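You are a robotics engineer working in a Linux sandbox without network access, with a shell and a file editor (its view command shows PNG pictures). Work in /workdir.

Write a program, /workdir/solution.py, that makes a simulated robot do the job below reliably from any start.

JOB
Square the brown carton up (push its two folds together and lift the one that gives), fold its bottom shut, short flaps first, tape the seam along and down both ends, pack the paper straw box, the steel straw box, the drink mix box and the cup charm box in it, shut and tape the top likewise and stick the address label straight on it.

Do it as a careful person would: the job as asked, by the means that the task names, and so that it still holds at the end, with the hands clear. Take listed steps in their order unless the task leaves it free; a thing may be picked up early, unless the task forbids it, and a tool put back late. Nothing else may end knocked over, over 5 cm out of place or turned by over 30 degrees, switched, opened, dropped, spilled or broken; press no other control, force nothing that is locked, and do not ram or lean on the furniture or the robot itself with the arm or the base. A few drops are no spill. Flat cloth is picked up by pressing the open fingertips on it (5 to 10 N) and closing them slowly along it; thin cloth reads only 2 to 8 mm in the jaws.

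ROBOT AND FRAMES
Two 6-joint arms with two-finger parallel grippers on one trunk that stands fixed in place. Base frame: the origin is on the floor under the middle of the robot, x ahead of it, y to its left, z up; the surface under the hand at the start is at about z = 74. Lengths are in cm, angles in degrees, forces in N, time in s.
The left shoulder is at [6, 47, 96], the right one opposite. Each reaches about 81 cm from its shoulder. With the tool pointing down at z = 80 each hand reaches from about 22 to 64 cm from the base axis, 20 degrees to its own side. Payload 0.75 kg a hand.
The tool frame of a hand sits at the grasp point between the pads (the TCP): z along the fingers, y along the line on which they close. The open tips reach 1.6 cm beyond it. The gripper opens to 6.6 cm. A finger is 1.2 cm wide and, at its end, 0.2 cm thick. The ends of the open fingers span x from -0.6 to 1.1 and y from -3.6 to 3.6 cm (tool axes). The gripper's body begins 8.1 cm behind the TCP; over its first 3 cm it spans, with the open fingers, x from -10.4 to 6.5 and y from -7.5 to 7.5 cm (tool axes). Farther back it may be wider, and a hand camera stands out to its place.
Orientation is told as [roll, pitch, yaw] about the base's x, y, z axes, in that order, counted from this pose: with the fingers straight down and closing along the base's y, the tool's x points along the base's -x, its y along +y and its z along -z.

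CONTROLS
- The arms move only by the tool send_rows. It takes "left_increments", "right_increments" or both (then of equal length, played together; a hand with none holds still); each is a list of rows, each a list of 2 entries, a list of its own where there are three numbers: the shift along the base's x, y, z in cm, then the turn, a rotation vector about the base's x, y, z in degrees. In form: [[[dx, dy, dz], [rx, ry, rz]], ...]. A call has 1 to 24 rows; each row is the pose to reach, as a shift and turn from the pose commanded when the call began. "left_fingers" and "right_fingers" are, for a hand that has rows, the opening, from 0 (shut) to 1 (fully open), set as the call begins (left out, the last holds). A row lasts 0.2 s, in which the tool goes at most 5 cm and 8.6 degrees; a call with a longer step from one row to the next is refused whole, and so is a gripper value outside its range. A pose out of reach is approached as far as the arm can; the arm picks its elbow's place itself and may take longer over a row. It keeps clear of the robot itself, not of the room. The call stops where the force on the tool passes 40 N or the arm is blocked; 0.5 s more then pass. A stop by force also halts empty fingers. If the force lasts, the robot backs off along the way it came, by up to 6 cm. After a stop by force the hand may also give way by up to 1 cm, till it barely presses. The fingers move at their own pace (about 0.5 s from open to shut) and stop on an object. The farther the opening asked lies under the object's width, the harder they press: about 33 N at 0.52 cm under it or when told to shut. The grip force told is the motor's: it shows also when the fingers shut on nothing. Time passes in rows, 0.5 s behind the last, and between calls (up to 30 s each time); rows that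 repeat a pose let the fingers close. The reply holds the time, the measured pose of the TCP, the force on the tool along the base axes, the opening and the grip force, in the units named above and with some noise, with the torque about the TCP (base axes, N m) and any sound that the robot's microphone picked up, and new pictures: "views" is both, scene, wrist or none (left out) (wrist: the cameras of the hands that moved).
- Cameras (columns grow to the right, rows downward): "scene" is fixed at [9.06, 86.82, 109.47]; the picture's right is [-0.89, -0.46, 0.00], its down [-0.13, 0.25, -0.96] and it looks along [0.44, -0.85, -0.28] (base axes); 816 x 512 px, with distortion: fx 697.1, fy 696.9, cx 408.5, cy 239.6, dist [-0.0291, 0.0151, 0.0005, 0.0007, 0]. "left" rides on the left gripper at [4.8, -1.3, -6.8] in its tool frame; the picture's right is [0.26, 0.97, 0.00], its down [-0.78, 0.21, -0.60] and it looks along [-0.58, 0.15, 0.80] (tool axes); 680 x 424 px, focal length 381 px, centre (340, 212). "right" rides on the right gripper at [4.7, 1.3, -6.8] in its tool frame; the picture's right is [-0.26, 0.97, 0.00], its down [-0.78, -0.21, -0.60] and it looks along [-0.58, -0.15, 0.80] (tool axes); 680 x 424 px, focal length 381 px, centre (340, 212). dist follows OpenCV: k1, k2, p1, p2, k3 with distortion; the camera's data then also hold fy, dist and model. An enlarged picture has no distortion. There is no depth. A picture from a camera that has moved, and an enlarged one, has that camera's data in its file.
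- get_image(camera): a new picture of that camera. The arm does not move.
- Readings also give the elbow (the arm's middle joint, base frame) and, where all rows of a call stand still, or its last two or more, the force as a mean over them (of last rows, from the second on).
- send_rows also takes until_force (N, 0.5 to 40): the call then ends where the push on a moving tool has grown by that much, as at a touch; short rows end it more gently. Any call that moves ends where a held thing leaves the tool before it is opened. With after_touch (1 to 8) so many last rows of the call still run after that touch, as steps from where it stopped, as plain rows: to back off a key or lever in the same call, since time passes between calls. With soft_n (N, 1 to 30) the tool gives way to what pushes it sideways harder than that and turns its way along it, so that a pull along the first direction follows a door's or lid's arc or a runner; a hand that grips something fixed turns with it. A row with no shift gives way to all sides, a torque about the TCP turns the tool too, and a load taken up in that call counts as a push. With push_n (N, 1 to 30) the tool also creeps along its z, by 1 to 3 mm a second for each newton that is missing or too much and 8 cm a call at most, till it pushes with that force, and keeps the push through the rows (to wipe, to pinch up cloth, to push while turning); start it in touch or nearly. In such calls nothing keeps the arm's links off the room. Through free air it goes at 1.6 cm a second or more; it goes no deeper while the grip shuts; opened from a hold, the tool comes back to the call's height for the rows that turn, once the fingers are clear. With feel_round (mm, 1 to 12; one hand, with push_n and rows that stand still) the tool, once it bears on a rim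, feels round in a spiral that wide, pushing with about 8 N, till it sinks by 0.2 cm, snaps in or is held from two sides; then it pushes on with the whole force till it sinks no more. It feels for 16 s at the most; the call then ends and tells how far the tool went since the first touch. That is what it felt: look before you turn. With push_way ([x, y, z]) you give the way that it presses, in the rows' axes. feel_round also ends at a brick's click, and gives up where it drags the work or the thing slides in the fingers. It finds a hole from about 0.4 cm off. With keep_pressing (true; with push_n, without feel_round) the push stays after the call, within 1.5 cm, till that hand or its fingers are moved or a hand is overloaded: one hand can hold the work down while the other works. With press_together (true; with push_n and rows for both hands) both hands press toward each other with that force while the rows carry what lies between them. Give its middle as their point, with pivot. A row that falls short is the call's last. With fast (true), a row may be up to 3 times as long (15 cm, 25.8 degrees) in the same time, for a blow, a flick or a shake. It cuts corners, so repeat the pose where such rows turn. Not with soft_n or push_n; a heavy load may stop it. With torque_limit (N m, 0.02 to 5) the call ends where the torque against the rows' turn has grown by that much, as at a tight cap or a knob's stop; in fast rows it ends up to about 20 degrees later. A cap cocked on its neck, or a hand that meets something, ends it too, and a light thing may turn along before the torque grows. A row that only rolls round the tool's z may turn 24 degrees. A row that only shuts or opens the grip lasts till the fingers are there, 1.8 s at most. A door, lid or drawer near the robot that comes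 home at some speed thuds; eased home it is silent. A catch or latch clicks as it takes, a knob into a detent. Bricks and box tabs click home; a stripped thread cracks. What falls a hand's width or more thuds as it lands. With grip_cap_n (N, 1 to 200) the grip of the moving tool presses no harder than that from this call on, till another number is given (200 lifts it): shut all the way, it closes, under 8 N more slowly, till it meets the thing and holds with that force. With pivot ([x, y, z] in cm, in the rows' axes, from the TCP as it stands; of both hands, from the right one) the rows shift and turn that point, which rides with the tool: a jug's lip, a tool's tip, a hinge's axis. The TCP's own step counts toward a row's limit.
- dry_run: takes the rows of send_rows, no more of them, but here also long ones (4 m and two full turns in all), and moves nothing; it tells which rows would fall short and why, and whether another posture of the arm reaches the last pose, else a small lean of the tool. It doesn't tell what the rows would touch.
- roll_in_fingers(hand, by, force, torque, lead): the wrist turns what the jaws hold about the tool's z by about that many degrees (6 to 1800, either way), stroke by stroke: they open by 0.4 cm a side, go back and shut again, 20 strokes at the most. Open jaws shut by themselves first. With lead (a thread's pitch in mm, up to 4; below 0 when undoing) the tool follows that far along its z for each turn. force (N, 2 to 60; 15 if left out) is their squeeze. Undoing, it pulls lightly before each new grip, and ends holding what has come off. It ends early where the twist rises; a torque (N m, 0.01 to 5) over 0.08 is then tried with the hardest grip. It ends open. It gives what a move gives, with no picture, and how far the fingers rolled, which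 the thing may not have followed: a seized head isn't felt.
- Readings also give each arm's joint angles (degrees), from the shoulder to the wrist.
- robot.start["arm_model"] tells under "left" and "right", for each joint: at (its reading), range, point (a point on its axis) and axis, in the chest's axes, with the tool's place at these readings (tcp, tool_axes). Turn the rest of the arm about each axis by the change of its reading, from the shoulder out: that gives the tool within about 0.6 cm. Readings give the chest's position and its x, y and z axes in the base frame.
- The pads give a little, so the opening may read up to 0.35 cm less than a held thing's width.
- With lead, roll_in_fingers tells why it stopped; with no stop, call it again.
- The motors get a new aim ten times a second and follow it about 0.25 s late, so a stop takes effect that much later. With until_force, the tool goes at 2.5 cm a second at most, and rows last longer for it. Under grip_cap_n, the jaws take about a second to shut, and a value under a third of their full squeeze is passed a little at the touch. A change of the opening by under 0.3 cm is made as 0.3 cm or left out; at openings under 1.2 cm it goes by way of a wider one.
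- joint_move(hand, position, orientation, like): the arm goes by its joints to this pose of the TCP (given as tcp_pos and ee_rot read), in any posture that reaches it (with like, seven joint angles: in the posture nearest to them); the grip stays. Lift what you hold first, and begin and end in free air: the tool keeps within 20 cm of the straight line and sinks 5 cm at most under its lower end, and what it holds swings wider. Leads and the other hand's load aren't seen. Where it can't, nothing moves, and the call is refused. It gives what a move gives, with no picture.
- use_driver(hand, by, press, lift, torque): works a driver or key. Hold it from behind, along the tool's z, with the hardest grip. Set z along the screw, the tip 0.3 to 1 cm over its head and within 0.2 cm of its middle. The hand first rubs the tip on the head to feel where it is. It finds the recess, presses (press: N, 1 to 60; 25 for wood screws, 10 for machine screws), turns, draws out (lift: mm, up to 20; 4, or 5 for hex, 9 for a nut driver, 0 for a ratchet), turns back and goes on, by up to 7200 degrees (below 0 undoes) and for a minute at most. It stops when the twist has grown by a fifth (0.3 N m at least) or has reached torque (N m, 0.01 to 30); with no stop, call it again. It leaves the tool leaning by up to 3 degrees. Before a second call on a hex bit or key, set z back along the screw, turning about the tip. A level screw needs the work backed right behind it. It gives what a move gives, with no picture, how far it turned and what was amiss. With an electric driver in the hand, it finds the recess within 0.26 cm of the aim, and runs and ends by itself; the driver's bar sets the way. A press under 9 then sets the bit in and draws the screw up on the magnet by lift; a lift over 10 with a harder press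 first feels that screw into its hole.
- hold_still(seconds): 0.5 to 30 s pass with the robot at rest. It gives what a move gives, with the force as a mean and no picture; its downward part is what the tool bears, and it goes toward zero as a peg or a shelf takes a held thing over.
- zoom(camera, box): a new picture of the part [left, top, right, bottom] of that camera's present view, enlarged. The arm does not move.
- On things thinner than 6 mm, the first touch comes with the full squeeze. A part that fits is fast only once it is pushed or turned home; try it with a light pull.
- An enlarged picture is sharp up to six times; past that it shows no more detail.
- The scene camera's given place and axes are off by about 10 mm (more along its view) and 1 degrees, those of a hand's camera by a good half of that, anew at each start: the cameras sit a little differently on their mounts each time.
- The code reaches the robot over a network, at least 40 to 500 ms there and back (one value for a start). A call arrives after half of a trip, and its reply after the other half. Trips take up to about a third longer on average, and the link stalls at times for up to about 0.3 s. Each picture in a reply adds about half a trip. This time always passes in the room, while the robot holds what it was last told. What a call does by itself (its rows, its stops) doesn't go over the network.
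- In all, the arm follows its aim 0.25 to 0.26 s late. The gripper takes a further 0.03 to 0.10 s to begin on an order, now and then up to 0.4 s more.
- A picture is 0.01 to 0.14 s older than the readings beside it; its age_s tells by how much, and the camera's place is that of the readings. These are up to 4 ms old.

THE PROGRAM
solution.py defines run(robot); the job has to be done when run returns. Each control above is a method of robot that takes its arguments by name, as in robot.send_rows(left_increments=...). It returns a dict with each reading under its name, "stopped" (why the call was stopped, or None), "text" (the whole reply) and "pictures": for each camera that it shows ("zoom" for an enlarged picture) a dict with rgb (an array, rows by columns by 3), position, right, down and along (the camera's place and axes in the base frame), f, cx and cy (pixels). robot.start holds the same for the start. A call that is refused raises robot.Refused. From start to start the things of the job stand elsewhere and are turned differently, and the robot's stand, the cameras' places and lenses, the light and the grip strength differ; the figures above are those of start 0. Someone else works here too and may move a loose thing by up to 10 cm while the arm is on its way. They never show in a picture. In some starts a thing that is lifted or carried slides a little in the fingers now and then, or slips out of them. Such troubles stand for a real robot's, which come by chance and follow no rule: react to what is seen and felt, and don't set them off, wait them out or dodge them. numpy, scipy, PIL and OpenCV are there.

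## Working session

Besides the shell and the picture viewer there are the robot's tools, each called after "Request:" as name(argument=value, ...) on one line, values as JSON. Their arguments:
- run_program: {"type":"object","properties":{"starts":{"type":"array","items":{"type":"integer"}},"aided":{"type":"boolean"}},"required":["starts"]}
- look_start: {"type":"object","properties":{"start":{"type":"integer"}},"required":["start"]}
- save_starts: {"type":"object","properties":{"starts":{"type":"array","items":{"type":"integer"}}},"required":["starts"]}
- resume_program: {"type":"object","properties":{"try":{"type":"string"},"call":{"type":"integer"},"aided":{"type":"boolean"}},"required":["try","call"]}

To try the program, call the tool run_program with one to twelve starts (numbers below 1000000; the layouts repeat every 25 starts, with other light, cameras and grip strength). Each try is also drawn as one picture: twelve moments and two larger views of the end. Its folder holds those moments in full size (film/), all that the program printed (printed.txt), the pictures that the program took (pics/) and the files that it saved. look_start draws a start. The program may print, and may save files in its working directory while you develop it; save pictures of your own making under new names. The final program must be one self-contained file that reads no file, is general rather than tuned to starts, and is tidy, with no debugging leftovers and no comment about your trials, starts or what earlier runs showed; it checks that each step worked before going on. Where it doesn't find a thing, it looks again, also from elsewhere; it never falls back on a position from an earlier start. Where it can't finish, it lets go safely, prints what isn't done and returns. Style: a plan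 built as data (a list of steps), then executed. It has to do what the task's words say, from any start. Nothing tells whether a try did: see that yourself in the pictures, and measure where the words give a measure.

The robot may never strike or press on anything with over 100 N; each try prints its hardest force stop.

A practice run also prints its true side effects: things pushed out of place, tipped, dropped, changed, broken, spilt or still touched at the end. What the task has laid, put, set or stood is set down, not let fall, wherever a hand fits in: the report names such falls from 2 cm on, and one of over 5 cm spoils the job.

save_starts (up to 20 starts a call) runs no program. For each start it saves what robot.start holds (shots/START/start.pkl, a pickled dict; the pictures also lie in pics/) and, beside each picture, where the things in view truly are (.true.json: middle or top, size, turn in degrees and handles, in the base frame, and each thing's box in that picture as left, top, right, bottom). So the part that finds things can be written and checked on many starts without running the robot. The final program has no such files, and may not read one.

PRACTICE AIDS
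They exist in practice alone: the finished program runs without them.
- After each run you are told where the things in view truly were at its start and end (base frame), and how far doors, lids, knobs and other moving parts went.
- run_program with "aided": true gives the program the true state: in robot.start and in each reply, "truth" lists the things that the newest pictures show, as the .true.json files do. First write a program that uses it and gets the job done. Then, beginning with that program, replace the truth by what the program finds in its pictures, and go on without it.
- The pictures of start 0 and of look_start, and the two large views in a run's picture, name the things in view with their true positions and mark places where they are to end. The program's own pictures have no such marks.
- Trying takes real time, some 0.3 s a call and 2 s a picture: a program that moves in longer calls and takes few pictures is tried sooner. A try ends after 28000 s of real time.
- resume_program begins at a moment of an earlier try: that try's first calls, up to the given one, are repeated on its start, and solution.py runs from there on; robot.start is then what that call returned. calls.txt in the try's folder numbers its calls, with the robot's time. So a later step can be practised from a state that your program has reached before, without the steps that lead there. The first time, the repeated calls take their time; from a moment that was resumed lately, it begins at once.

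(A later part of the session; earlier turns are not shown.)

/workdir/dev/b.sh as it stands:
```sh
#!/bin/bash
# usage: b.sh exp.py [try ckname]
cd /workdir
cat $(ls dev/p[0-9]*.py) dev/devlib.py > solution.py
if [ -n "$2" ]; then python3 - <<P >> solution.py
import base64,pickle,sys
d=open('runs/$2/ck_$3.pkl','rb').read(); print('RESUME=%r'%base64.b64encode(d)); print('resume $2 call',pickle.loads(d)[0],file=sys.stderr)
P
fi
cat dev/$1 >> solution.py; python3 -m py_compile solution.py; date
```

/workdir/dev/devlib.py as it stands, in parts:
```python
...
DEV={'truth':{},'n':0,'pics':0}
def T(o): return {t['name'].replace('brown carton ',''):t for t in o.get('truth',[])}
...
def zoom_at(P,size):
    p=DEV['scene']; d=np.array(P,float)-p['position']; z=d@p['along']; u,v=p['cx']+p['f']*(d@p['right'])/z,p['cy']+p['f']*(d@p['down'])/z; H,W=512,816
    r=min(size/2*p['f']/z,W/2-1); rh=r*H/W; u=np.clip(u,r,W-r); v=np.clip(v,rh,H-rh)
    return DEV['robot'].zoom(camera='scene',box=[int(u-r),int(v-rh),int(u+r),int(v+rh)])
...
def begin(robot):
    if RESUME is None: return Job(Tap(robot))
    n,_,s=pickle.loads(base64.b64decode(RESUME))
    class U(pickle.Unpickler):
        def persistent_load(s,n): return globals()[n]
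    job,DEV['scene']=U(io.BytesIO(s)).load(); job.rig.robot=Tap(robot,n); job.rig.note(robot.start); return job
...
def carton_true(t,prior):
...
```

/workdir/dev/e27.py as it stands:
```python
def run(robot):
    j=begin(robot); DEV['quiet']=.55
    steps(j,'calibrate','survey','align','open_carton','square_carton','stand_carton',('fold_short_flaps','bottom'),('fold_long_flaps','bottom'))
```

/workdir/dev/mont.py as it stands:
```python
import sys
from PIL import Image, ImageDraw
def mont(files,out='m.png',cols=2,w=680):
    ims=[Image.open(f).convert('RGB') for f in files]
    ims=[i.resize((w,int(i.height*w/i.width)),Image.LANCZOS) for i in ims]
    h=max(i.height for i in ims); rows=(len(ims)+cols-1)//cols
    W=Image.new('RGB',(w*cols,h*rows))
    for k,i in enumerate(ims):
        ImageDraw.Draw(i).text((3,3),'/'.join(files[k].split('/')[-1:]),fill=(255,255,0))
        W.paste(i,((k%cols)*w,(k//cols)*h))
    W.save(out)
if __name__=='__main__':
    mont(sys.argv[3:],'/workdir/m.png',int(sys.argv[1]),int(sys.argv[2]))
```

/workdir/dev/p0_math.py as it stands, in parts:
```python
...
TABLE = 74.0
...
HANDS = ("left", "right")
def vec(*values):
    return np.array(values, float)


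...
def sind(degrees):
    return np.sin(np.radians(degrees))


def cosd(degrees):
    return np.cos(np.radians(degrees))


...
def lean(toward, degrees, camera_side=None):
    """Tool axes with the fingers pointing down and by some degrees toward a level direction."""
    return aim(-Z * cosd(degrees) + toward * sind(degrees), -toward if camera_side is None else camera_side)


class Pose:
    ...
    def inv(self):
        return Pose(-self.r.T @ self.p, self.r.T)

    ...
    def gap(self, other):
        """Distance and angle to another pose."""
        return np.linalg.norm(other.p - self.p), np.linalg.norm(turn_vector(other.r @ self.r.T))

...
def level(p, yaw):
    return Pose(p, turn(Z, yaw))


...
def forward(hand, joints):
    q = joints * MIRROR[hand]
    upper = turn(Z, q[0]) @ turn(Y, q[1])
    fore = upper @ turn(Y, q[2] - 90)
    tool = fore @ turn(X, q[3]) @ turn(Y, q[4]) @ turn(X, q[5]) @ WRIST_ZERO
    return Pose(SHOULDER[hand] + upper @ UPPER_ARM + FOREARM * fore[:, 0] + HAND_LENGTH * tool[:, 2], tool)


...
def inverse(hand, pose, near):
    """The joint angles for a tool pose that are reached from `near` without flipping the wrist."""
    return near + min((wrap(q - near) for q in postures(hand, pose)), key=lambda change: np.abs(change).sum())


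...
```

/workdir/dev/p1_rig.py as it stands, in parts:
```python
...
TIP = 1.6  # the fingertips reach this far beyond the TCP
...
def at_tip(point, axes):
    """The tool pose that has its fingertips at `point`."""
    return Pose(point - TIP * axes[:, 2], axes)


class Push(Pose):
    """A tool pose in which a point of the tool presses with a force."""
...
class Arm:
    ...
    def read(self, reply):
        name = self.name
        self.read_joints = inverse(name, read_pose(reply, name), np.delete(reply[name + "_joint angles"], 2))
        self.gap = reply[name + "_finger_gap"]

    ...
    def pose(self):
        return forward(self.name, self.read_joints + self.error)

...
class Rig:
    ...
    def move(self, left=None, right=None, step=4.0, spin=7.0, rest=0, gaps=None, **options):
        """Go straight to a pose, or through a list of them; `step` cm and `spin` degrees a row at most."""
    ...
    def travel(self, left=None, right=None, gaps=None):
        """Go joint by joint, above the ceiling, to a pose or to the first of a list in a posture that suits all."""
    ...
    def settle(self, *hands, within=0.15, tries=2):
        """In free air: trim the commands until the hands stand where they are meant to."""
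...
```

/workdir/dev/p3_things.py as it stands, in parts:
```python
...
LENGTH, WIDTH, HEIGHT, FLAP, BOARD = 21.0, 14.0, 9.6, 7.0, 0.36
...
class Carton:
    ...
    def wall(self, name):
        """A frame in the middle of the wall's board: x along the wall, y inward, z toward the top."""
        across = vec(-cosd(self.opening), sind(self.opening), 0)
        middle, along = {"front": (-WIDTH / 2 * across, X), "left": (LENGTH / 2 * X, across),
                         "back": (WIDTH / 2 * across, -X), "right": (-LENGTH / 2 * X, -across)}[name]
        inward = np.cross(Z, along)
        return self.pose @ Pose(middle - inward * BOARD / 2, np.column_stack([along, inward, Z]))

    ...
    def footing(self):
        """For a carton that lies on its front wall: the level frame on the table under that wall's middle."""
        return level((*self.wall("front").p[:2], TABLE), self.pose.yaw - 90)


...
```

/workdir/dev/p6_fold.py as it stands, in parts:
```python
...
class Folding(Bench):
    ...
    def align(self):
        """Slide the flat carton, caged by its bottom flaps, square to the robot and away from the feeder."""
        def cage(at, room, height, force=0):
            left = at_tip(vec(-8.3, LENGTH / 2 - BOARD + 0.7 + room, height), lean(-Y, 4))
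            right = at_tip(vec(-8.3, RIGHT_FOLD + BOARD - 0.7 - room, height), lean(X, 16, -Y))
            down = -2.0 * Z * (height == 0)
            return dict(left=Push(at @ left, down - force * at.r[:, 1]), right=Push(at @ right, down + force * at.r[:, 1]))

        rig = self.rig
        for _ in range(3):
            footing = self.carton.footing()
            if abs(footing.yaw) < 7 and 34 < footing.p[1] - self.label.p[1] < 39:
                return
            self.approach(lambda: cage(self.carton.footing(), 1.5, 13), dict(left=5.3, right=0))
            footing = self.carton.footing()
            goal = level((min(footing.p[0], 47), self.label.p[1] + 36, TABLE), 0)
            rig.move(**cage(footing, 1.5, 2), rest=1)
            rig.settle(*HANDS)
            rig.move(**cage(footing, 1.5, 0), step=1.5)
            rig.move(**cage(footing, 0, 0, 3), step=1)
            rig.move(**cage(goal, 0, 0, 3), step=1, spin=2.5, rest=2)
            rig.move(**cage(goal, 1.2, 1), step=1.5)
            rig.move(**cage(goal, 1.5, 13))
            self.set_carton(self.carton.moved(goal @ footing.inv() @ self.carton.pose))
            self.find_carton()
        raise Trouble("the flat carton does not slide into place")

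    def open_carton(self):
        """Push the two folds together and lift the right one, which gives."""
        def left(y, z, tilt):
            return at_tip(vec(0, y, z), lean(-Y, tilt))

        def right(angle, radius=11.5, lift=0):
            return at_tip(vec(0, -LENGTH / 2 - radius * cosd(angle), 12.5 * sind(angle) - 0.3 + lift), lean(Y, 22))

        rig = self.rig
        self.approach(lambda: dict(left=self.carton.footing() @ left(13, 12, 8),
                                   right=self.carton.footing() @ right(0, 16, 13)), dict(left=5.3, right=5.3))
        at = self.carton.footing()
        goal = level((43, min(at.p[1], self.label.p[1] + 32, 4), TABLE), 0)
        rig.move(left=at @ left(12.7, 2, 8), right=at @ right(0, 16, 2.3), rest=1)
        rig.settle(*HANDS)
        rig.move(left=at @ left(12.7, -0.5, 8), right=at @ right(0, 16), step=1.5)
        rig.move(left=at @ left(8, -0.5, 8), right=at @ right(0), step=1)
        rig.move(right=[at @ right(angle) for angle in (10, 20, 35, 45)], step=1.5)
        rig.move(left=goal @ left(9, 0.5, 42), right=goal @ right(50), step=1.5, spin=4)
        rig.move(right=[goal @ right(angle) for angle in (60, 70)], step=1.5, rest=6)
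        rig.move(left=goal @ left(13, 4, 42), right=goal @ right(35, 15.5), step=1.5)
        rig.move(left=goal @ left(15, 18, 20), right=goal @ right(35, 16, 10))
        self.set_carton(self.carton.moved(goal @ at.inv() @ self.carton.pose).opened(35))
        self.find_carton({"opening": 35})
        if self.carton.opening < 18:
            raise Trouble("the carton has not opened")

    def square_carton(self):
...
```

Request:
run_program(starts=[0,20], aided=true)

```text
start 0: the program ran to its end; ended at 182 s after 84 calls; force stops 0; side effects: parcel is still touched; parcel right is still touched; parcel left is still touched; picture: runs/055_start0/film.png
truly, at the start (base frame, cm): brown carton middle [49.2, 4.8, 74.2], turned -95.0 degrees; paper straw box middle [52.5, 44.5, 76.0], turned -4.0 degrees; brown carton inside top [45.0, 5.1, 81.3], turned -95.0 degrees; steel straw box middle [52.0, 37.3, 75.6], turned -4.0 degrees; drink mix box middle [56.7, 29.6, 76.2], turned -4.0 degrees; cup charm box middle [46.3, 30.3, 75.9], turned -4.0 degrees; address label middle [59.3, -26.8, 81.5], turned -80.0 degrees; brown carton back bottom flap middle [39.7, -8.4, 75.1], turned to 0.0 degrees (shut 90.0, open 0.0); brown carton right bottom flap middle [39.8, -12.0, 74.4], turned to -0.0 degrees (shut 90.0, open 0.0); brown carton front bottom flap middle [40.8, 5.5, 74.2], turned to 0.0 degrees (shut 90.0, open 0.0); brown carton left bottom flap middle [41.5, 9.0, 74.8], turned to 0.0 degrees (shut 90.0, open 0.0); white goods tray middle [52.0, 37.2, 74.6], turned -94.0 degrees; brown carton back wall middle [48.0, -9.1, 75.1], turned to 178.0 degrees (shut 90.0, open 0.0); brown carton left wall middle [49.5, 8.3, 74.8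], turned to 2.0 degrees (shut 90.0, open 0.0); brown carton back top flap middle [56.4, -9.9, 75.1], turned to 0.0 degrees (shut 90.0, open 0.0); brown carton front top flap middle [57.5, 4.1, 74.2], turned to 0.0 degrees (shut 90.0, open 0.0)
truly, at the end (base frame, cm): brown carton middle [45.0, 6.7, 77.8], turned -87.0 degrees; paper straw box middle [52.5, 44.5, 76.0], turned -4.0 degrees; brown carton inside top [41.0, 8.7, 84.7], turned -87.0 degrees; steel straw box middle [52.0, 37.3, 75.6], turned -4.0 degrees; drink mix box middle [56.7, 29.6, 76.2], turned -4.0 degrees; cup charm box middle [46.3, 30.3, 75.9], turned -4.0 degrees; address label middle [59.3, -26.8, 81.5], turned -80.0 degrees; brown carton left wall middle [44.8, 10.2, 77.3], turned to 2.0 degrees (shut 90.0, open 0.0); brown carton right wall middle [45.8, -9.9, 83.4], turned to 2.1 degrees (shut 90.0, open 0.0); brown carton left top flap middle [52.8, 10.5, 77.0], turned to 0.0 degrees (shut 90.0, open 0.0); brown carton right top flap middle [53.8, -9.6, 83.0], turned to -0.0 degrees (shut 90.0, open 0.0); brown carton back wall middle [45.7, -6.3, 82.9], turned to 177.9 degrees (shut 90.0, open 0.0); brown carton right bottom flap middle [37.8, -10.2, 83.7], turned to 0.0 degrees (shut 90.0, open 0.0); brown carton left bottom flap middle [36.9, 9.9, 77.6], turned to 0.3 degrees (shut 90.0, open 0.0); brown carton front top flap middle [53.4, 7.0, 77.4], turned to 0.1 degrees (shut 90.0, open 0.0); brown carton back top flap middle [54.0, -6.0, 82.6], turned to 0.0 degrees (shut 90.0, open 0.0)
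truly, parts that move: brown carton back bottom flap turns from 90 (shut) to 0 (open) degrees: 0 at the start, 0 to 0.2 on the way, 0.2 at the end; brown carton right bottom flap turns from 90 (shut) to 0 (open) degrees: -0 at the start, -0 to -0 on the way, 0 at the end; brown carton front bottom flap turns from 90 (shut) to 0 (open) degrees: 0 at the start, 0 to 0 on the way, -0 at the end; brown carton left bottom flap turns from 90 (shut) to 0 (open) degrees: 0 at the start, 0 to 0.4 on the way, 0.3 at the end; brown carton back wall turns from 90 (shut) to 0 (open) degrees: 178 at the start, 177.9 to 178 on the way, 177.9 at the end; brown carton left wall turns from 90 (shut) to 0 (open) degrees: 2 at the start, 2 to 2 on the way, 2 at the end; brown carton back top flap turns from 90 (shut) to 0 (open) degrees: 0 at the start, 0 to 0 on the way, 0 at the end; brown carton front top flap turns from 90 (shut) to 0 (open) degrees: 0 at the start, 0 to 0.1 on the way, 0.1 at the end
== calibrate
== survey
drink mix box #49 sup=0.48 p=[56.7 29.5 76.2] yaw=-9.6  err=[ 0.  -0.1  0. ] -5.6
drink mix box #51 sup=0.31 p=[56.8 29.8 76.2] yaw=10.6  err=[0.1 0.2 0. ] 14.6
== align
carton #71 sup=0.96 p=[47.5  2.7 74.6] yaw=90 ez=0.00 o=2  ERR=[ 0.1  0.1 -0. ][-0.  0.  0.] o0 
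== open_carton
   >> #83 stopped in row 6 (right hand): the arm was blocked (hand on something outside); the commanded pose is now the measured one
TROUBLE a move was stopped: stopped in row 6 (right hand): the arm was blocked (hand on something outside); the commanded pose is now the measured one
  true end #84 p=[45.3  0.2 80.3] yaw=93 ez=-0.04 o=2

start 20: the program ran to its end; ended at 187 s after 82 calls; force stops 1, the hardest at 50 N; side effects: none; picture: runs/055_start20/film.png
truly, at the start (base frame, cm): brown carton middle [46.5, -1.9, 74.2], turned -72.0 degrees; paper straw box middle [40.4, 41.0, 76.0], turned 16.0 degrees; brown carton inside top [42.5, -3.2, 81.3], turned -72.0 degrees; steel straw box middle [42.4, 34.1, 75.6], turned 16.0 degrees; drink mix box middle [49.4, 28.4, 76.2], turned 16.0 degrees; cup charm box middle [39.4, 25.6, 75.9], turned 16.0 degrees; address label middle [54.4, -32.0, 81.5], turned -90.0 degrees; brown carton front bottom flap middle [38.5, -4.5, 74.2], turned to 0.0 degrees (shut 90.0, open 0.0); brown carton left bottom flap middle [37.8, -1.0, 74.8], turned to 0.0 degrees (shut 90.0, open 0.0); brown carton back bottom flap middle [42.8, -17.8, 75.1], turned to 0.0 degrees (shut 90.0, open 0.0); white goods tray middle [42.4, 34.0, 74.6], turned -74.0 degrees; brown carton left wall middle [45.4, 1.4, 74.8], turned to 2.0 degrees (shut 90.0, open 0.0); brown carton back wall middle [50.8, -15.3, 75.1], turned to 178.0 degrees (shut 90.0, open 0.0); brown carton left top flap middle [53.1, 3.8, 74.8], turned to 0.0 degrees (shut 90.0, open 0.0); brown carton front top flap middle [54.5, 0.6, 74.2], turned to 0.0 degrees (shut 90.0, open 0.0); brown carton back top flap middle [58.8, -12.7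, 75.1], turned to 0.0 degrees (shut 90.0, open 0.0)
truly, at the end (base frame, cm): brown carton middle [46.7, 3.9, 74.2], turned -89.0 degrees; paper straw box middle [40.4, 41.0, 76.0], turned 16.0 degrees; brown carton inside top [42.4, 3.8, 81.3], turned -89.0 degrees; steel straw box middle [42.4, 34.1, 75.6], turned 16.0 degrees; drink mix box middle [49.4, 28.4, 76.2], turned 16.0 degrees; cup charm box middle [39.4, 25.6, 75.9], turned 16.0 degrees; address label middle [54.4, -32.0, 81.5], turned -90.0 degrees; brown carton left wall middle [46.6, 7.4, 74.8], turned to 2.0 degrees (shut 90.0, open 0.0); brown carton right wall middle [46.9, -13.6, 74.4], turned to 2.0 degrees (shut 90.0, open 0.0); brown carton left top flap middle [54.6, 7.5, 74.8], turned to 0.0 degrees (shut 90.0, open 0.0); brown carton right top flap middle [54.9, -13.5, 74.4], turned to -0.0 degrees (shut 90.0, open 0.0); brown carton left bottom flap middle [38.6, 7.3, 74.8], turned to 0.1 degrees (shut 90.0, open 0.0); brown carton back wall middle [46.8, -10.1, 75.1], turned to 178.0 degrees (shut 90.0, open 0.0); brown carton right bottom flap middle [38.9, -13.7, 74.4], turned to -0.0 degrees (shut 90.0, open 0.0); label feeder middle [57.0, -32.0, 77.7], turned -90.0 degrees; brown carton back top flap middle [55.2, -10.0, 75.1], turned to 0.0 degrees (shut 90.0, open 0.0)
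truly, parts that move: brown carton front bottom flap turns from 90 (shut) to 0 (open) degrees: 0 at the start, 0 to 0 on the way, 0 at the end; brown carton left bottom flap turns from 90 (shut) to 0 (open) degrees: 0 at the start, 0 to 0.1 on the way, 0.1 at the end; brown carton back bottom flap turns from 90 (shut) to 0 (open) degrees: 0 at the start, 0 to 0.4 on the way, 0.4 at the end; brown carton left wall turns from 90 (shut) to 0 (open) degrees: 2 at the start, 2 to 2 on the way, 2 at the end; brown carton back wall turns from 90 (shut) to 0 (open) degrees: 178 at the start, 178 to 178 on the way, 178 at the end; brown carton left top flap turns from 90 (shut) to 0 (open) degrees: 0 at the start, 0 to 0 on the way, 0 at the end; brown carton front top flap turns from 90 (shut) to 0 (open) degrees: 0 at the start, 0 to 0 on the way, 0 at the end; brown carton back top flap turns from 90 (shut) to 0 (open) degrees: 0 at the start, 0 to 0 on the way, 0 at the end
== calibrate
== survey
paper straw box #51 sup=0.54 p=[40.4 41.1 76. ] yaw=15.9  err=[-0.   0.1  0. ] -0.1
drink mix box #51 sup=0.01 p=[59.5 17.6 76.2] yaw=5.5  err=[ 10.1 -10.8   0. ] -10.5
paper straw box #53 sup=0.45 p=[40.4 40.9 76. ] yaw=16.4  err=[ 0.  -0.1  0. ] 0.4
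drink mix box #53 sup=0.19 p=[49.4 28.3 76.2] yaw=0.8  err=[ 0.  -0.1  0. ] -15.2
== align
carton #73 sup=0.98 p=[46.6 -3.2 74.6] yaw=90 ez=0.00 o=2  ERR=[-0.2 -0.1 -0. ][-0.  0. -1.] o0 
== open_carton
   >> #81 stopped in row 2 (right hand): the force on the tool passed its limit at 50 N (the readings are from after the stop); the commanded pose is now the measured one
TROUBLE a move was stopped: stopped in row 2 (right hand): the force on the tool passed its limit at 50 N (the readings are from after the stop); the commanded pose is now the measured one
  true end #82 p=[46.8 -3.1 74.6] yaw=91 ez=0.00 o=2
```

```bash
cd /workdir && tail -9 runs/055_start20/calls.txt | cut -c1-260; tail -9 runs/055_start0/calls.txt | cut -c1-200; ls runs/055_start20/pics | tail -3; ls runs/055_start0/pics | tail -3; python3 dev/mont.py 2 700 runs/055_start20/pics/*zoom.png runs/055_start0/pics/*zoom.png $(ls runs/055_start20/v*glance.jpg | tail -2)
```

```text
74 178.8 s send_rows
75 179.0 s get_image
76 179.4 s get_image
77 181.5 s send_rows
78 183.0 s send_rows
79 184.2 s send_rows
80 185.4 s send_rows
81 186.6 s send_rows
82 186.8 s zoom
76 170.2 s send_rows
77 171.3 s send_rows
78 172.4 s send_rows
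79 173.5 s send_rows
80 175.3 s send_rows
81 177.8 s send_rows
82 180.3 s send_rows
83 182.2 s send_rows
84 182.3 s zoom
099_right.png
105_zoom.json
105_zoom.png
096_right.png
108_zoom.json
108_zoom.png
```

View /workdir/m.png

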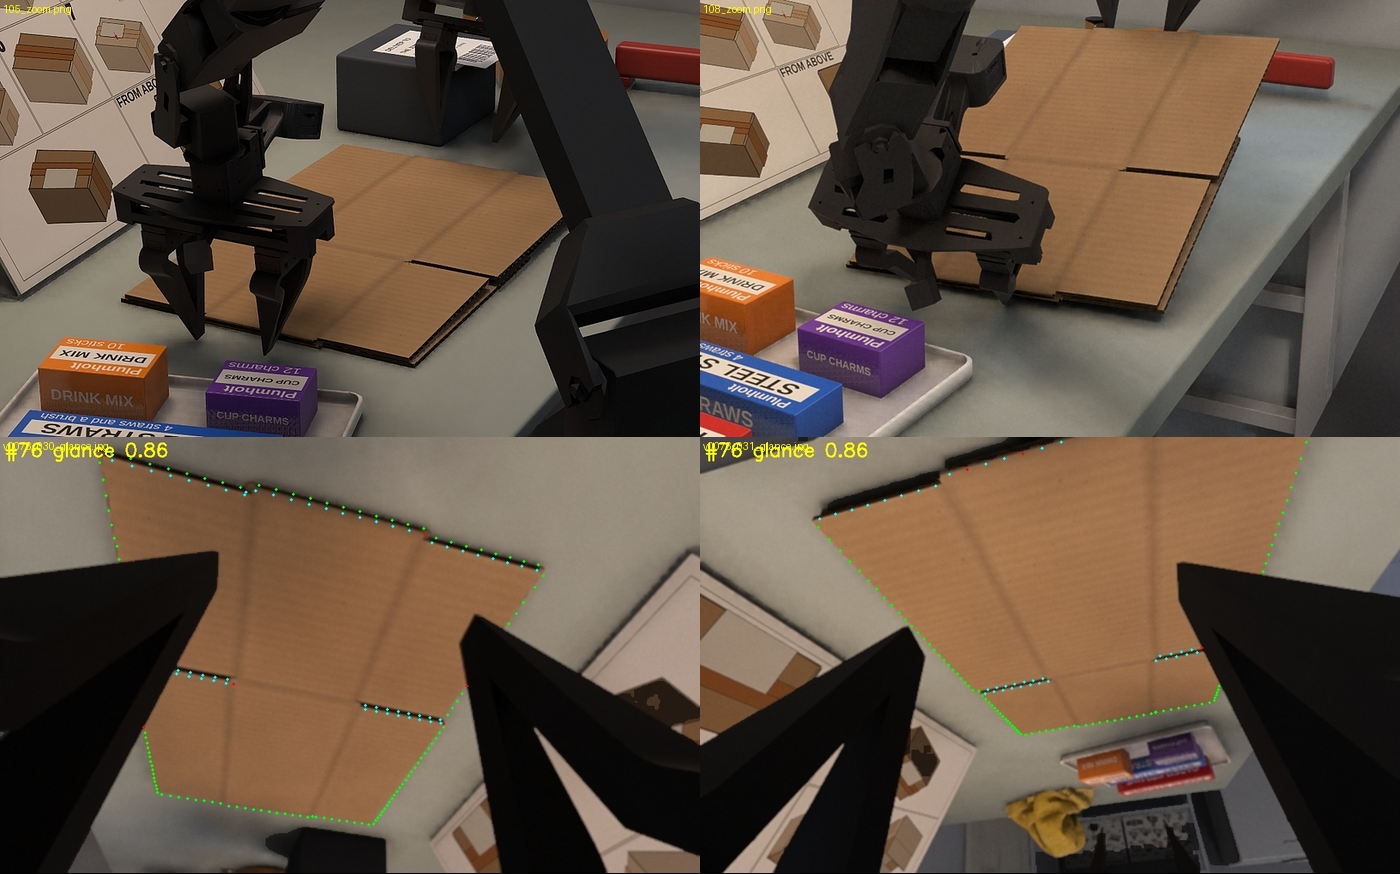

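```bash
cd /workdir && python3 - <<'E'
p='/workdir/dev/p6_fold.py'; s=open(p).read()
s=s.replace('''            footing = self.carton.footing()
            if abs(footing.yaw) < 7 and 34 < footing.p[1] - self.label.p[1] < 39:
                return
''','''            if np.all(goal.gap(self.carton.footing()) < vec(2, 5)):
                return
''').replace('''            goal = level((min(footing.p[0], 47), self.label.p[1] + 36, TABLE), 0)
''','').replace('''        rig = self.rig
        for _ in range(3):
            if np.all(goal''','''        rig, goods = self.rig, min(pose.p[1] for pose in self.goods.values())
        goal = level((np.clip(self.label.p[0] - 14, 39, 44), min(self.label.p[1] + 37.5, goods - 19.5), TABLE), 0)
        for _ in range(3):
            if np.all(goal''')
open(p,'w').write(s)
E
cat > dev/e28.py <<'E'
def run(robot):
    j=begin(robot); rig=j.rig; at=j.carton.footing()
    def left(F,tilt,y=11.2,z=0): return Push(at@at_tip(vec(0,y,z),lean(-Y,tilt)),vec(0,-F,-4*(z==0)))
    def right(F,tilt,y=-25.1,z=0.1): return Push(at@at_tip(vec(0,y,z),lean(Y,tilt)),vec(0,F,0))
    def show(tag):
        c=carton_true(T(zoom_at(j.carton.pose.p,55)),j.carton); a,b=[at.inv()@(r.pose@(TIP*Z)) for r in (rig.left,rig.right)]; W=c.wall('front')
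        print(tag,'open %.1f tilt %.1f'%(c.opening,np.degrees(np.arcsin(-W.r[2,0]))),'fold',(at.inv()@(W@vec(10.5,0,0))).round(1)[1:],'tips',a.round(1)[1:],b.round(1)[1:],DEV['last'].get('left_contact_force'),'F',[np.round(rig.F[h])[1:] for h in HANDS]); return c.opening>8
    rig.travel(left=left(0,8,13,12),right=right(0,22,-27,12),gaps=dict(left=5.3,right=5.3))
    old=rig.note; rig.F={}
    def note(r):
        for h in HANDS:
            if h+'_contact_force' in r: rig.F[h]=r[h+'_contact_force']
        return old(r)
    rig.note=note
    for tl,tr in ((8,22),(0,0),(8,8)):
        rig.move(left=left(0,tl,13,2),right=right(0,tr,-27,2),rest=1); rig.settle(*HANDS)
        rig.move(left=left(0,tl,13),right=right(0,tr,-27),step=1.5); rig.move(left=left(0,tl),right=right(0,tr),step=1)
        for F in (8,14,20,26):
            rig.move(left=left(F,tl),right=right(F,tr),rest=2)
            if show((tl,tr,F)): return
        for z in (1,2.5):
            rig.move(right=right(26,tr,z=z),step=.5,rest=2)
            if show((tl,tr,'z',z)): return
        rig.move(right=right(26,tr),step=.5); rig.move(left=left(0,tl),right=right(0,tr)); rig.move(left=left(0,tl,13),right=right(0,tr,-27))
E
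dev/b.sh e28.py 055_start0 align
```

```text
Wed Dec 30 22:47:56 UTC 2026resume 055_start0 call 71
```

Request:
resume_program(try="055_start0", call=71, aided=true)

```text
start 0: the program ran to its end; ended at 182 s after 18 calls; force stops 0; side effects: parcel is still touched; parcel right is still touched; parcel back is still touched; parcel left is still touched; picture: runs/056_start0/film.png
truly, at the start (base frame, cm): brown carton middle [49.2, 4.8, 74.2], turned -95.0 degrees; paper straw box middle [52.5, 44.5, 76.0], turned -4.0 degrees; brown carton inside top [45.0, 5.1, 81.3], turned -95.0 degrees; steel straw box middle [52.0, 37.3, 75.6], turned -4.0 degrees; drink mix box middle [56.7, 29.6, 76.2], turned -4.0 degrees; cup charm box middle [46.3, 30.3, 75.9], turned -4.0 degrees; address label middle [59.3, -26.8, 81.5], turned -80.0 degrees; brown carton back bottom flap middle [39.7, -8.4, 75.1], turned to 0.0 degrees (shut 90.0, open 0.0); brown carton right bottom flap middle [39.8, -12.0, 74.4], turned to -0.0 degrees (shut 90.0, open 0.0); brown carton front bottom flap middle [40.8, 5.5, 74.2], turned to 0.0 degrees (shut 90.0, open 0.0); brown carton left bottom flap middle [41.5, 9.0, 74.8], turned to 0.0 degrees (shut 90.0, open 0.0); white goods tray middle [52.0, 37.2, 74.6], turned -94.0 degrees; brown carton back wall middle [48.0, -9.1, 75.1], turned to 178.0 degrees (shut 90.0, open 0.0); brown carton left wall middle [49.5, 8.3, 74.8], turned to 2.0 degrees (shut 90.0, open 0.0); brown carton back top flap middle [56.4, -9.9, 75.1], turned to 0.0 degrees (shut 90.0, open 0.0); brown carton front top flap middle [57.5, 4.1, 74.2], turned to 0.0 degrees (shut 90.0, open 0.0)
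truly, at the end (base frame, cm): brown carton middle [47.8, 9.6, 74.4], turned -89.0 degrees; paper straw box middle [52.5, 44.5, 76.0], turned -4.0 degrees; brown carton inside top [43.6, 9.6, 81.5], turned -89.0 degrees; steel straw box middle [52.0, 37.3, 75.6], turned -4.0 degrees; drink mix box middle [56.7, 29.6, 76.2], turned -4.0 degrees; cup charm box middle [46.3, 30.3, 75.9], turned -4.0 degrees; address label middle [59.3, -26.8, 81.5], turned -80.0 degrees; brown carton left wall middle [47.8, 13.3, 76.0], turned to 10.9 degrees (shut 90.0, open 0.0); brown carton right wall middle [48.0, -7.8, 75.9], turned to 10.9 degrees (shut 90.0, open 0.0); brown carton left top flap middle [55.8, 13.4, 76.0], turned to 0.0 degrees (shut 90.0, open 0.0); brown carton left bottom flap middle [39.8, 13.2, 76.0], turned to 0.4 degrees (shut 90.0, open 0.0); brown carton right top flap middle [56.0, -7.7, 75.9], turned to -0.0 degrees (shut 90.0, open 0.0); brown carton back wall middle [48.0, -4.1, 77.6], turned to 169.1 degrees (shut 90.0, open 0.0); brown carton right bottom flap middle [40.0, -7.9, 75.9], turned to -0.0 degrees (shut 90.0, open 0.0); brown carton front top flap middle [56.2, 9.7, 74.4], turned to 0.0 degrees (shut 90.0, open 0.0); brown carton back top flap middle [56.4, -4.0, 77.6], turned to 0.0 degrees (shut 90.0, open 0.0)
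truly, parts that move: brown carton back bottom flap turns from 90 (shut) to 0 (open) degrees: 0 at the start, 0 to 0.2 on the way, 0.2 at the end; brown carton right bottom flap turns from 90 (shut) to 0 (open) degrees: -0 at the start, -0 to -0 on the way, -0 at the end; brown carton front bottom flap turns from 90 (shut) to 0 (open) degrees: 0 at the start, 0 to 0 on the way, -0 at the end; brown carton left bottom flap turns from 90 (shut) to 0 (open) degrees: 0 at the start, 0 to 0.4 on the way, 0.4 at the end; brown carton back wall turns from 90 (shut) to 0 (open) degrees: 178 at the start, 169.1 to 178 on the way, 169.1 at the end; brown carton left wall turns from 90 (shut) to 0 (open) degrees: 2 at the start, 2 to 10.9 on the way, 10.9 at the end; brown carton back top flap turns from 90 (shut) to 0 (open) degrees: 0 at the start, 0 to 0 on the way, 0 at the end; brown carton front top flap turns from 90 (shut) to 0 (open) degrees: 0 at the start, 0 to 0 on the way, 0 at the end
(8, 22, 8) open 2.0 tilt -0.1 fold [10.6  0.2] tips [10.9  0.1] [-24.6   0.5] None F [array([6., 3.]), array([-7.,  4.])]
(8, 22, 14) open 2.0 tilt -0.0 fold [10.6  0.2] tips [10.9  0.1] [-24.6   0.7] None F [array([6., 1.]), array([-8.,  2.])]
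(8, 22, 20) open 2.0 tilt -0.0 fold [10.5  0.2] tips [10.8  0.2] [-24.6   0.7] None F [array([10.,  1.]), array([-12.,   4.])]
(8, 22, 26) open 2.1 tilt -0.0 fold [10.5  0.2] tips [10.8  0.2] [-24.6   0.8] None F [array([13., -0.]), array([-14.,   2.])]
(8, 22, 'z', 1) open 6.5 tilt -0.2 fold [10.5  0.3] tips [10.8  0.2] [-24.6   1.9] None F [array([12., -0.]), array([-7., -7.])]
(8, 22, 'z', 2.5) open 10.8 tilt 0.8 fold [10.4  0.3] tips [10.7  0.2] [-24.4   3.5] None F [array([11., -1.]), array([-7., -7.])]
```

```bash
cd /workdir && python3 - <<'E'
p='/workdir/dev/p6_fold.py'; s=open(p).read()
old=s[s.index("        rig.move(left=at @ left(12.7, -0.5, 8)"):s.index("        rig.move(left=goal @ left(9, 0.5, 42)")]
new='''        rig.move(left=at @ left(12.7, -0.5, 8), right=at @ right(0, 16), step=1.5)
        for force in (15, 22, 28):
            across = force * at.r[:, 1]
            rig.move(left=Push(at @ left(8, -0.5, 8), -across), right=Push(at @ right(0), across), step=1, rest=1)
            rig.move(left=[Push(rig.left.goal, -across * share) for share in (1, 0.9, 0.5, 0)], step=0.7, rest=1,
                     right=[Push(at @ right(a), across * share) for a, share in ((8, 1), (16, 0.9), (28, 0.5), (40, 0))])
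            span = np.linalg.norm(rig.left.pose @ (TIP * Z) - rig.right.pose @ (TIP * Z))
            print('span',force,span)  # DEV
            if span < LENGTH + WIDTH - 0.6:
                break
            rig.move(right=[at @ right(20, 13), at @ right(0, 13.5)], left=at @ left(10, -0.5, 8), step=1)
'''
s=s.replace(old,new)
s=s.replace("goal = level((43, min(at.p[1], self.label.p[1] + 32, 4), TABLE), 0)","goal = level((43, min(at.p[1], self.label.p[1] + 34, 6), TABLE), 0)")
open(p,'w').write(s)
E
dev/b.sh e27.py
```

```text
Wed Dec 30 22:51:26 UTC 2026
```

Request:
run_program(starts=[6,20], aided=true)

```text
start 6: the program ran to its end; ended at 184 s after 97 calls; force stops 1, the hardest at 40 N; side effects: parcel is still touched; parcel right is still touched; picture: runs/057_start6/film.png
truly, at the start (base frame, cm): brown carton middle [46.4, 9.2, 74.2], turned -80.0 degrees; paper straw box middle [45.8, 50.0, 76.0], turned -7.0 degrees; brown carton inside top [42.3, 8.4, 81.3], turned -80.0 degrees; steel straw box middle [44.9, 42.8, 75.6], turned -7.0 degrees; drink mix box middle [49.2, 34.8, 76.2], turned -7.0 degrees; cup charm box middle [38.9, 36.1, 75.9], turned -7.0 degrees; address label middle [54.4, -22.0, 81.5], turned -90.0 degrees; red tape gun middle [44.9, -39.5, 76.9], turned 5.0 degrees; white goods tray middle [44.9, 42.7, 74.6], turned -97.0 degrees; brown carton left bottom flap middle [37.9, 11.2, 74.8], turned to 0.0 degrees (shut 90.0, open 0.0); brown carton left wall middle [45.8, 12.6, 74.8], turned to 2.0 degrees (shut 90.0, open 0.0); brown carton front bottom flap middle [38.2, 7.7, 74.2], turned to 0.0 degrees (shut 90.0, open 0.0); brown carton left top flap middle [53.7, 14.0, 74.8], turned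 to 0.0 degrees (shut 90.0, open 0.0); brown carton front top flap middle [54.7, 10.6, 74.2], turned to 0.0 degrees (shut 90.0, open 0.0)
truly, at the end (base frame, cm): brown carton middle [41.9, 15.8, 74.2], turned -89.0 degrees; paper straw box middle [45.8, 50.0, 76.0], turned -7.0 degrees; brown carton inside top [37.7, 15.8, 81.4], turned -89.0 degrees; steel straw box middle [44.9, 42.8, 75.6], turned -7.0 degrees; drink mix box middle [49.2, 34.8, 76.2], turned -7.0 degrees; cup charm box middle [38.9, 36.1, 75.9], turned -7.0 degrees; address label middle [54.4, -22.0, 81.5], turned -90.0 degrees; brown carton left wall middle [41.9, 19.3, 74.8], turned to 2.0 degrees (shut 90.0, open 0.0); brown carton right wall middle [42.1, -1.7, 74.6], turned to 2.0 degrees (shut 90.0, open 0.0); brown carton left top flap middle [49.9, 19.4, 74.8], turned to 0.0 degrees (shut 90.0, open 0.0); brown carton right bottom flap middle [34.1, -1.8, 74.6], turned to -0.1 degrees (shut 90.0, open 0.0); brown carton back wall middle [42.0, 1.8, 75.2], turned to 178.0 degrees (shut 90.0, open 0.0); brown carton left bottom flap middle [33.9, 19.2, 74.8], turned to 0.3 degrees (shut 90.0, open 0.0); brown carton front top flap middle [50.3, 15.9, 74.2], turned to 0.0 degrees (shut 90.0, open 0.0); brown carton back bottom flap middle [33.6, 1.7, 75.2], turned to 0.5 degrees (shut 90.0, open 0.0); brown carton back top flap middle [50.4, 1.9, 75.2], turned to 0.0 degrees (shut 90.0, open 0.0)
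truly, parts that move: brown carton left bottom flap turns from 90 (shut) to 0 (open) degrees: 0 at the start, 0 to 0.4 on the way, 0.3 at the end; brown carton left wall turns from 90 (shut) to 0 (open) degrees: 2 at the start, 2 to 2 on the way, 2 at the end; brown carton front bottom flap turns from 90 (shut) to 0 (open) degrees: 0 at the start, 0 to 0 on the way, -0 at the end; brown carton left top flap turns from 90 (shut) to 0 (open) degrees: 0 at the start, 0 to 0 on the way, 0 at the end; brown carton front top flap turns from 90 (shut) to 0 (open) degrees: 0 at the start, 0 to 0 on the way, 0 at the end; brown carton back bottom flap turns from 90 (shut) to 0 (open) degrees: 0 at the start, 0 to 0.5 on the way, 0.5 at the end; brown carton back wall turns from 90 (shut) to 0 (open) degrees: 178 at the start, 178 to 178 on the way, 178 at the end; brown carton back top flap turns from 90 (shut) to 0 (open) degrees: 0 at the start, 0 to 0 on the way, 0 at the end
== calibrate
== survey
drink mix box #50 sup=0.01 p=[58.  26.8 76.2] yaw=-41.9  err=[ 8.8 -8.   0. ] -34.9
drink mix box #52 sup=0.39 p=[49.2 35.1 76.2] yaw=-0.5  err=[-0.   0.3  0. ] 6.5
== align
carton #71 sup=0.94 p=[45.7  6.7 74.6] yaw=81 ez=0.00 o=2  ERR=[ 0.1  0.4 -0. ][-0. -0. -0.] o0 
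carton #87 sup=0.97 p=[41.   8.6 74.6] yaw=90 ez=0.00 o=2  ERR=[ 0.1  0.3 -0. ][-0. -0. -0.] o0 
== open_carton
   >> #96 stopped in row 6 (right hand): the force on the tool passed its limit at 40 N (the readings are from after the stop); the commanded pose is now the measured one
TROUBLE a move was stopped: stopped in row 6 (right hand): the force on the tool passed its limit at 40 N (the readings are from after the stop); the commanded pose is now the measured one
  true end #97 p=[42.   8.8 74.7] yaw=91 ez=-0.00 o=2

start 20: the program ran to its end; ended at 212 s after 99 calls; force stops 1, the hardest at 40 N; side effects: parcel is still touched; parcel back is still touched; picture: runs/057_start20/film.png
truly, at the start (base frame, cm): brown carton middle [46.5, -1.9, 74.2], turned -72.0 degrees; paper straw box middle [40.4, 41.0, 76.0], turned 16.0 degrees; brown carton inside top [42.5, -3.2, 81.3], turned -72.0 degrees; steel straw box middle [42.4, 34.1, 75.6], turned 16.0 degrees; drink mix box middle [49.4, 28.4, 76.2], turned 16.0 degrees; cup charm box middle [39.4, 25.6, 75.9], turned 16.0 degrees; address label middle [54.4, -32.0, 81.5], turned -90.0 degrees; brown carton front bottom flap middle [38.5, -4.5, 74.2], turned to 0.0 degrees (shut 90.0, open 0.0); brown carton left bottom flap middle [37.8, -1.0, 74.8], turned to 0.0 degrees (shut 90.0, open 0.0); brown carton back bottom flap middle [42.8, -17.8, 75.1], turned to 0.0 degrees (shut 90.0, open 0.0); white goods tray middle [42.4, 34.0, 74.6], turned -74.0 degrees; brown carton left wall middle [45.4, 1.4, 74.8], turned to 2.0 degrees (shut 90.0, open 0.0); brown carton back wall middle [50.8, -15.3, 75.1], turned to 178.0 degrees (shut 90.0, open 0.0); brown carton left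 top flap middle [53.1, 3.8, 74.8], turned to 0.0 degrees (shut 90.0, open 0.0); brown carton front top flap middle [54.5, 0.6, 74.2], turned to 0.0 degrees (shut 90.0, open 0.0); brown carton back top flap middle [58.8, -12.7, 75.1], turned to 0.0 degrees (shut 90.0, open 0.0)
truly, at the end (base frame, cm): brown carton middle [41.5, 5.9, 74.3], turned -91.0 degrees; paper straw box middle [40.4, 41.0, 76.0], turned 16.0 degrees; brown carton inside top [37.3, 6.1, 81.4], turned -91.0 degrees; steel straw box middle [42.4, 34.1, 75.6], turned 16.0 degrees; drink mix box middle [49.4, 28.4, 76.2], turned 16.0 degrees; cup charm box middle [39.4, 25.6, 75.9], turned 16.0 degrees; address label middle [54.4, -32.0, 81.5], turned -90.0 degrees; brown carton left wall middle [41.6, 9.4, 74.9], turned to 2.1 degrees (shut 90.0, open 0.0); brown carton right wall middle [41.1, -11.6, 74.7], turned to 2.1 degrees (shut 90.0, open 0.0); brown carton left top flap middle [49.6, 9.2, 74.9], turned to 0.0 degrees (shut 90.0, open 0.0); brown carton right top flap middle [49.1, -11.8, 74.7], turned to 0.0 degrees (shut 90.0, open 0.0); brown carton back wall middle [41.2, -8.1, 75.3], turned to 177.9 degrees (shut 90.0, open 0.0); brown carton left bottom flap middle [33.6, 9.6, 74.9], turned to 0.3 degrees (shut 90.0, open 0.0); brown carton right bottom flap middle [33.1, -11.4, 74.7], turned to -0.1 degrees (shut 90.0, open 0.0); brown carton front top flap middle [49.9, 5.7, 74.3], turned to 0.0 degrees (shut 90.0, open 0.0); brown carton back top flap middle [49.5, -8.3, 75.3], turned to 0.0 degrees (shut 90.0, open 0.0)
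truly, parts that move: brown carton front bottom flap turns from 90 (shut) to 0 (open) degrees: 0 at the start, 0 to 0 on the way, 0 at the end; brown carton left bottom flap turns from 90 (shut) to 0 (open) degrees: 0 at the start, 0 to 0.4 on the way, 0.3 at the end; brown carton back bottom flap turns from 90 (shut) to 0 (open) degrees: 0 at the start, 0 to 0.5 on the way, 0.5 at the end; brown carton left wall turns from 90 (shut) to 0 (open) degrees: 2 at the start, 2 to 2.1 on the way, 2.1 at the end; brown carton back wall turns from 90 (shut) to 0 (open) degrees: 178 at the start, 177.9 to 178 on the way, 177.9 at the end; brown carton left top flap turns from 90 (shut) to 0 (open) degrees: 0 at the start, 0 to 0 on the way, 0 at the end; brown carton front top flap turns from 90 (shut) to 0 (open) degrees: 0 at the start, 0 to 0 on the way, 0 at the end; brown carton back top flap turns from 90 (shut) to 0 (open) degrees: 0 at the start, 0 to 0 on the way, 0 at the end
== calibrate
== survey
paper straw box #51 sup=0.49 p=[40.4 41.1 76. ] yaw=16.0  err=[-0.   0.1  0. ] 0.0
drink mix box #51 sup=0.04 p=[58.  17.5 76.2] yaw=6.1  err=[  8.6 -10.9   0. ] -9.9
paper straw box #53 sup=0.42 p=[40.4 40.9 76. ] yaw=16.6  err=[ 0.  -0.1  0. ] 0.6
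drink mix box #53 sup=0.36 p=[49.3 28.3 76.2] yaw=12.6  err=[-0.1 -0.1  0. ] -3.4
== align
carton #73 sup=0.98 p=[46.  -3.4 74.6] yaw=83 ez=0.00 o=2  ERR=[-0.2 -0.2 -0. ][-0. -0. -1.] o0 
carton #89 sup=0.98 p=[40.7 -1.6 74.6] yaw=89 ez=0.00 o=2  ERR=[-0.2 -0.2 -0. ][-0. -0. -1.] o0 
== open_carton
   >> #98 stopped in row 6 (left hand): the force on the tool passed its limit at 40 N (the readings are from after the stop); the commanded pose is now the measured one
TROUBLE a move was stopped: stopped in row 6 (left hand): the force on the tool passed its limit at 40 N (the readings are from after the stop); the commanded pose is now the measured one
  true end #99 p=[41.3 -1.1 74.8] yaw=89 ez=-0.00 o=2
```

```bash
cd /workdir && python3 - <<'E'
p='/workdir/dev/e28.py'; s=open(p).read()
s=s[:s.index("    for tl,tr in")]+'''    rig.move(left=left(0,8,13,2),right=right(0,22,-27,2),rest=1); rig.settle(*HANDS)
    rig.move(left=left(0,8,13),right=right(0,22,-27),step=1.5); rig.move(left=left(0,8,10.9),right=right(0,22,-24.6),step=1)
    for F in (0,8,14,20,26):
        rig.move(left=left(F,8,10.9),right=right(F,22,-24.6),rest=2); show(F)
        print('   lead',[(a.sent@(TIP*Z)-forward(a.name,a.read_joints)@(TIP*Z)).round(1) for a in (rig.left,rig.right)],[(inverse(a.name,a.sent,a.read_joints)-a.read_joints).round(1) for a in (rig.left,rig.right)])
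    for a,F in ((4,26),(8,26),(16,22),(28,16),(40,12)):
        rig.move(left=left(F,8,10.9),right=right(F,22,-10.5-14.1*cosd(a),14*sind(a)),step=.7,rest=2); show(a)
'''
s=s.replace("np.round(rig.F[h])[1:]","np.round(rig.F[h])").replace("DEV['last'].get('left_contact_force'),","")
open(p,'w').write(s)
E
dev/b.sh e28.py 057_start20 align
```

```text
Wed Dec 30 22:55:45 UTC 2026resume 057_start20 call 89
```

Request:
resume_program(try="057_start20", call=89, aided=true)

```text
start 20: the program ran to its end; ended at 228 s after 26 calls; force stops 0; side effects: parcel right is still touched; parcel left is still touched; picture: runs/058_start20/film.png
truly, at the start (base frame, cm): brown carton middle [46.5, -1.9, 74.2], turned -72.0 degrees; paper straw box middle [40.4, 41.0, 76.0], turned 16.0 degrees; brown carton inside top [42.5, -3.2, 81.3], turned -72.0 degrees; steel straw box middle [42.4, 34.1, 75.6], turned 16.0 degrees; drink mix box middle [49.4, 28.4, 76.2], turned 16.0 degrees; cup charm box middle [39.4, 25.6, 75.9], turned 16.0 degrees; address label middle [54.4, -32.0, 81.5], turned -90.0 degrees; brown carton front bottom flap middle [38.5, -4.5, 74.2], turned to 0.0 degrees (shut 90.0, open 0.0); brown carton left bottom flap middle [37.8, -1.0, 74.8], turned to 0.0 degrees (shut 90.0, open 0.0); brown carton back bottom flap middle [42.8, -17.8, 75.1], turned to 0.0 degrees (shut 90.0, open 0.0); white goods tray middle [42.4, 34.0, 74.6], turned -74.0 degrees; brown carton left wall middle [45.4, 1.4, 74.8], turned to 2.0 degrees (shut 90.0, open 0.0); brown carton back wall middle [50.8, -15.3, 75.1], turned to 178.0 degrees (shut 90.0, open 0.0); brown carton left top flap middle [53.1, 3.8, 74.8], turned to 0.0 degrees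 (shut 90.0, open 0.0); brown carton front top flap middle [54.5, 0.6, 74.2], turned to 0.0 degrees (shut 90.0, open 0.0); brown carton back top flap middle [58.8, -12.7, 75.1], turned to 0.0 degrees (shut 90.0, open 0.0)
truly, at the end (base frame, cm): brown carton middle [41.9, 6.3, 77.0], turned -89.0 degrees; paper straw box middle [40.4, 41.0, 76.0], turned 16.0 degrees; brown carton inside top [37.7, 8.2, 83.9], turned -89.0 degrees; steel straw box middle [42.4, 34.1, 75.6], turned 16.0 degrees; drink mix box middle [49.4, 28.4, 76.2], turned 16.0 degrees; cup charm box middle [39.4, 25.6, 75.9], turned 16.0 degrees; address label middle [54.4, -32.0, 81.5], turned -90.0 degrees; brown carton left wall middle [41.9, 9.9, 76.6], turned to 2.0 degrees (shut 90.0, open 0.0); brown carton right wall middle [42.1, -10.5, 81.9], turned to 2.0 degrees (shut 90.0, open 0.0); brown carton left top flap middle [49.9, 10.0, 76.6], turned to 0.0 degrees (shut 90.0, open 0.0); brown carton left bottom flap middle [33.9, 9.8, 76.6], turned to 0.3 degrees (shut 90.0, open 0.0); brown carton right top flap middle [50.1, -10.4, 81.9], turned to -0.0 degrees (shut 90.0, open 0.0); brown carton back wall middle [42.1, -6.9, 81.5], turned to 178.0 degrees (shut 90.0, open 0.0); brown carton right bottom flap middle [34.1, -10.6, 81.9], turned to -0.1 degrees (shut 90.0, open 0.0); brown carton front top flap middle [50.3, 6.4, 77.0], turned to 0.0 degrees (shut 90.0, open 0.0); brown carton front bottom flap middle [33.5, 6.2, 77.0], turned to 0.0 degrees (shut 90.0, open 0.0)
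truly, parts that move: brown carton front bottom flap turns from 90 (shut) to 0 (open) degrees: 0 at the start, 0 to 0 on the way, 0 at the end; brown carton left bottom flap turns from 90 (shut) to 0 (open) degrees: 0 at the start, 0 to 0.4 on the way, 0.3 at the end; brown carton back bottom flap turns from 90 (shut) to 0 (open) degrees: 0 at the start, 0 to 0.5 on the way, 0.5 at the end; brown carton left wall turns from 90 (shut) to 0 (open) degrees: 2 at the start, 2 to 2 on the way, 2 at the end; brown carton back wall turns from 90 (shut) to 0 (open) degrees: 178 at the start, 178 to 178 on the way, 178 at the end; brown carton left top flap turns from 90 (shut) to 0 (open) degrees: 0 at the start, 0 to 0 on the way, 0 at the end; brown carton front top flap turns from 90 (shut) to 0 (open) degrees: 0 at the start, 0 to 0 on the way, 0 at the end; brown carton back top flap turns from 90 (shut) to 0 (open) degrees: 0 at the start, 0 to 0 on the way, 0 at the end
0 open 2.0 tilt -0.1 fold [10.7  0.2] tips [12.   0.1] [-25.4   0.4] F [array([-7., 11.,  9.]), array([ -4., -10.,  11.])]
   lead [array([-0.3, -1.5,  0.8]), array([-0.4,  1.6,  0.6])] [array([ 1.6, -0.6, -0.8,  0.3,  0.1, -0. ]), array([ 2.1, -0.3, -1. , -0.6,  0.3,  1.9])]
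8 open 2.0 tilt 0.2 fold [10.7  0.3] tips [10.9  0.1] [-24.5   0.4] F [array([-8., 10.,  2.]), array([-7., -9.,  7.])]
   lead [array([ 0.2, -1.5,  1.2]), array([-0. ,  1.4,  1. ])] [array([ 0.8, -1. , -0.9,  1.3, -0.2, -0.3]), array([ 1.5, -0.8, -0.8,  0.1,  0. ,  1.3])]
14 open 2.0 tilt 0.2 fold [10.7  0.3] tips [10.9  0.1] [-24.5   0.4] F [array([-6., 13.,  4.]), array([ -8., -11.,   6.])]
   lead [array([ 0.1, -2.2,  1.6]), array([-0. ,  1.9,  1.3])] [array([ 1.7, -1.2, -1.2,  1.3, -0.5,  0.4]), array([ 2. , -1.1, -1. ,  0.6, -0.1,  1.6])]
20 open 2.0 tilt 0.2 fold [10.7  0.3] tips [10.9  0.1] [-24.5   0.4] F [array([-5., 16.,  3.]), array([ -6., -15.,   4.])]
   lead [array([ 0. , -2.9,  1.9]), array([-0.1,  2.4,  1.5])] [array([ 2.2, -1.4, -1.4,  2.1, -0.9,  0.2]), array([ 2.5, -1.2, -1.2,  1.2, -0.1,  1.6])]
26 open 2.0 tilt 0.5 fold [10.6  0.2] tips [10.8  0.2] [-24.6   0.5] F [array([-10.,  21.,   3.]), array([ -7., -18.,   4.])]
   lead [array([-0.3, -3.6,  2.2]), array([-0.4,  3. ,  1.7])] [array([ 2.9, -1.6, -1.6,  2.2, -1. ,  0.6]), array([ 3.2, -1.3, -1.3,  1.9, -0.1,  1.4])]
4 open 2.0 tilt 1.6 fold [10.7  0.3] tips [10.9  0.2] [-24.5   1.2] F [array([-9., 21.,  3.]), array([  2., -14.,  -8.])]
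8 open 2.0 tilt 3.4 fold [10.6  0.3] tips [10.9  0.2] [-24.5   2.3] F [array([-8., 21.,  3.]), array([  2., -14.,  -7.])]
16 open 2.0 tilt 6.6 fold [10.6  0.3] tips [10.9  0.3] [-24.4   4.2] F [array([-2., 14.,  2.]), array([  1., -16.,  -5.])]
28 open 2.0 tilt 11.4 fold [10.8  0.1] tips [11.1  0.2] [-23.8   6.9] F [array([-4., 13.,  3.]), array([  1., -14.,  -5.])]
40 open 2.0 tilt 15.5 fold [11.   0.2] tips [11.3  0.2] [-23.    9.4] F [array([ 2., 10.,  4.]), array([  0., -16.,  -2.])]
```

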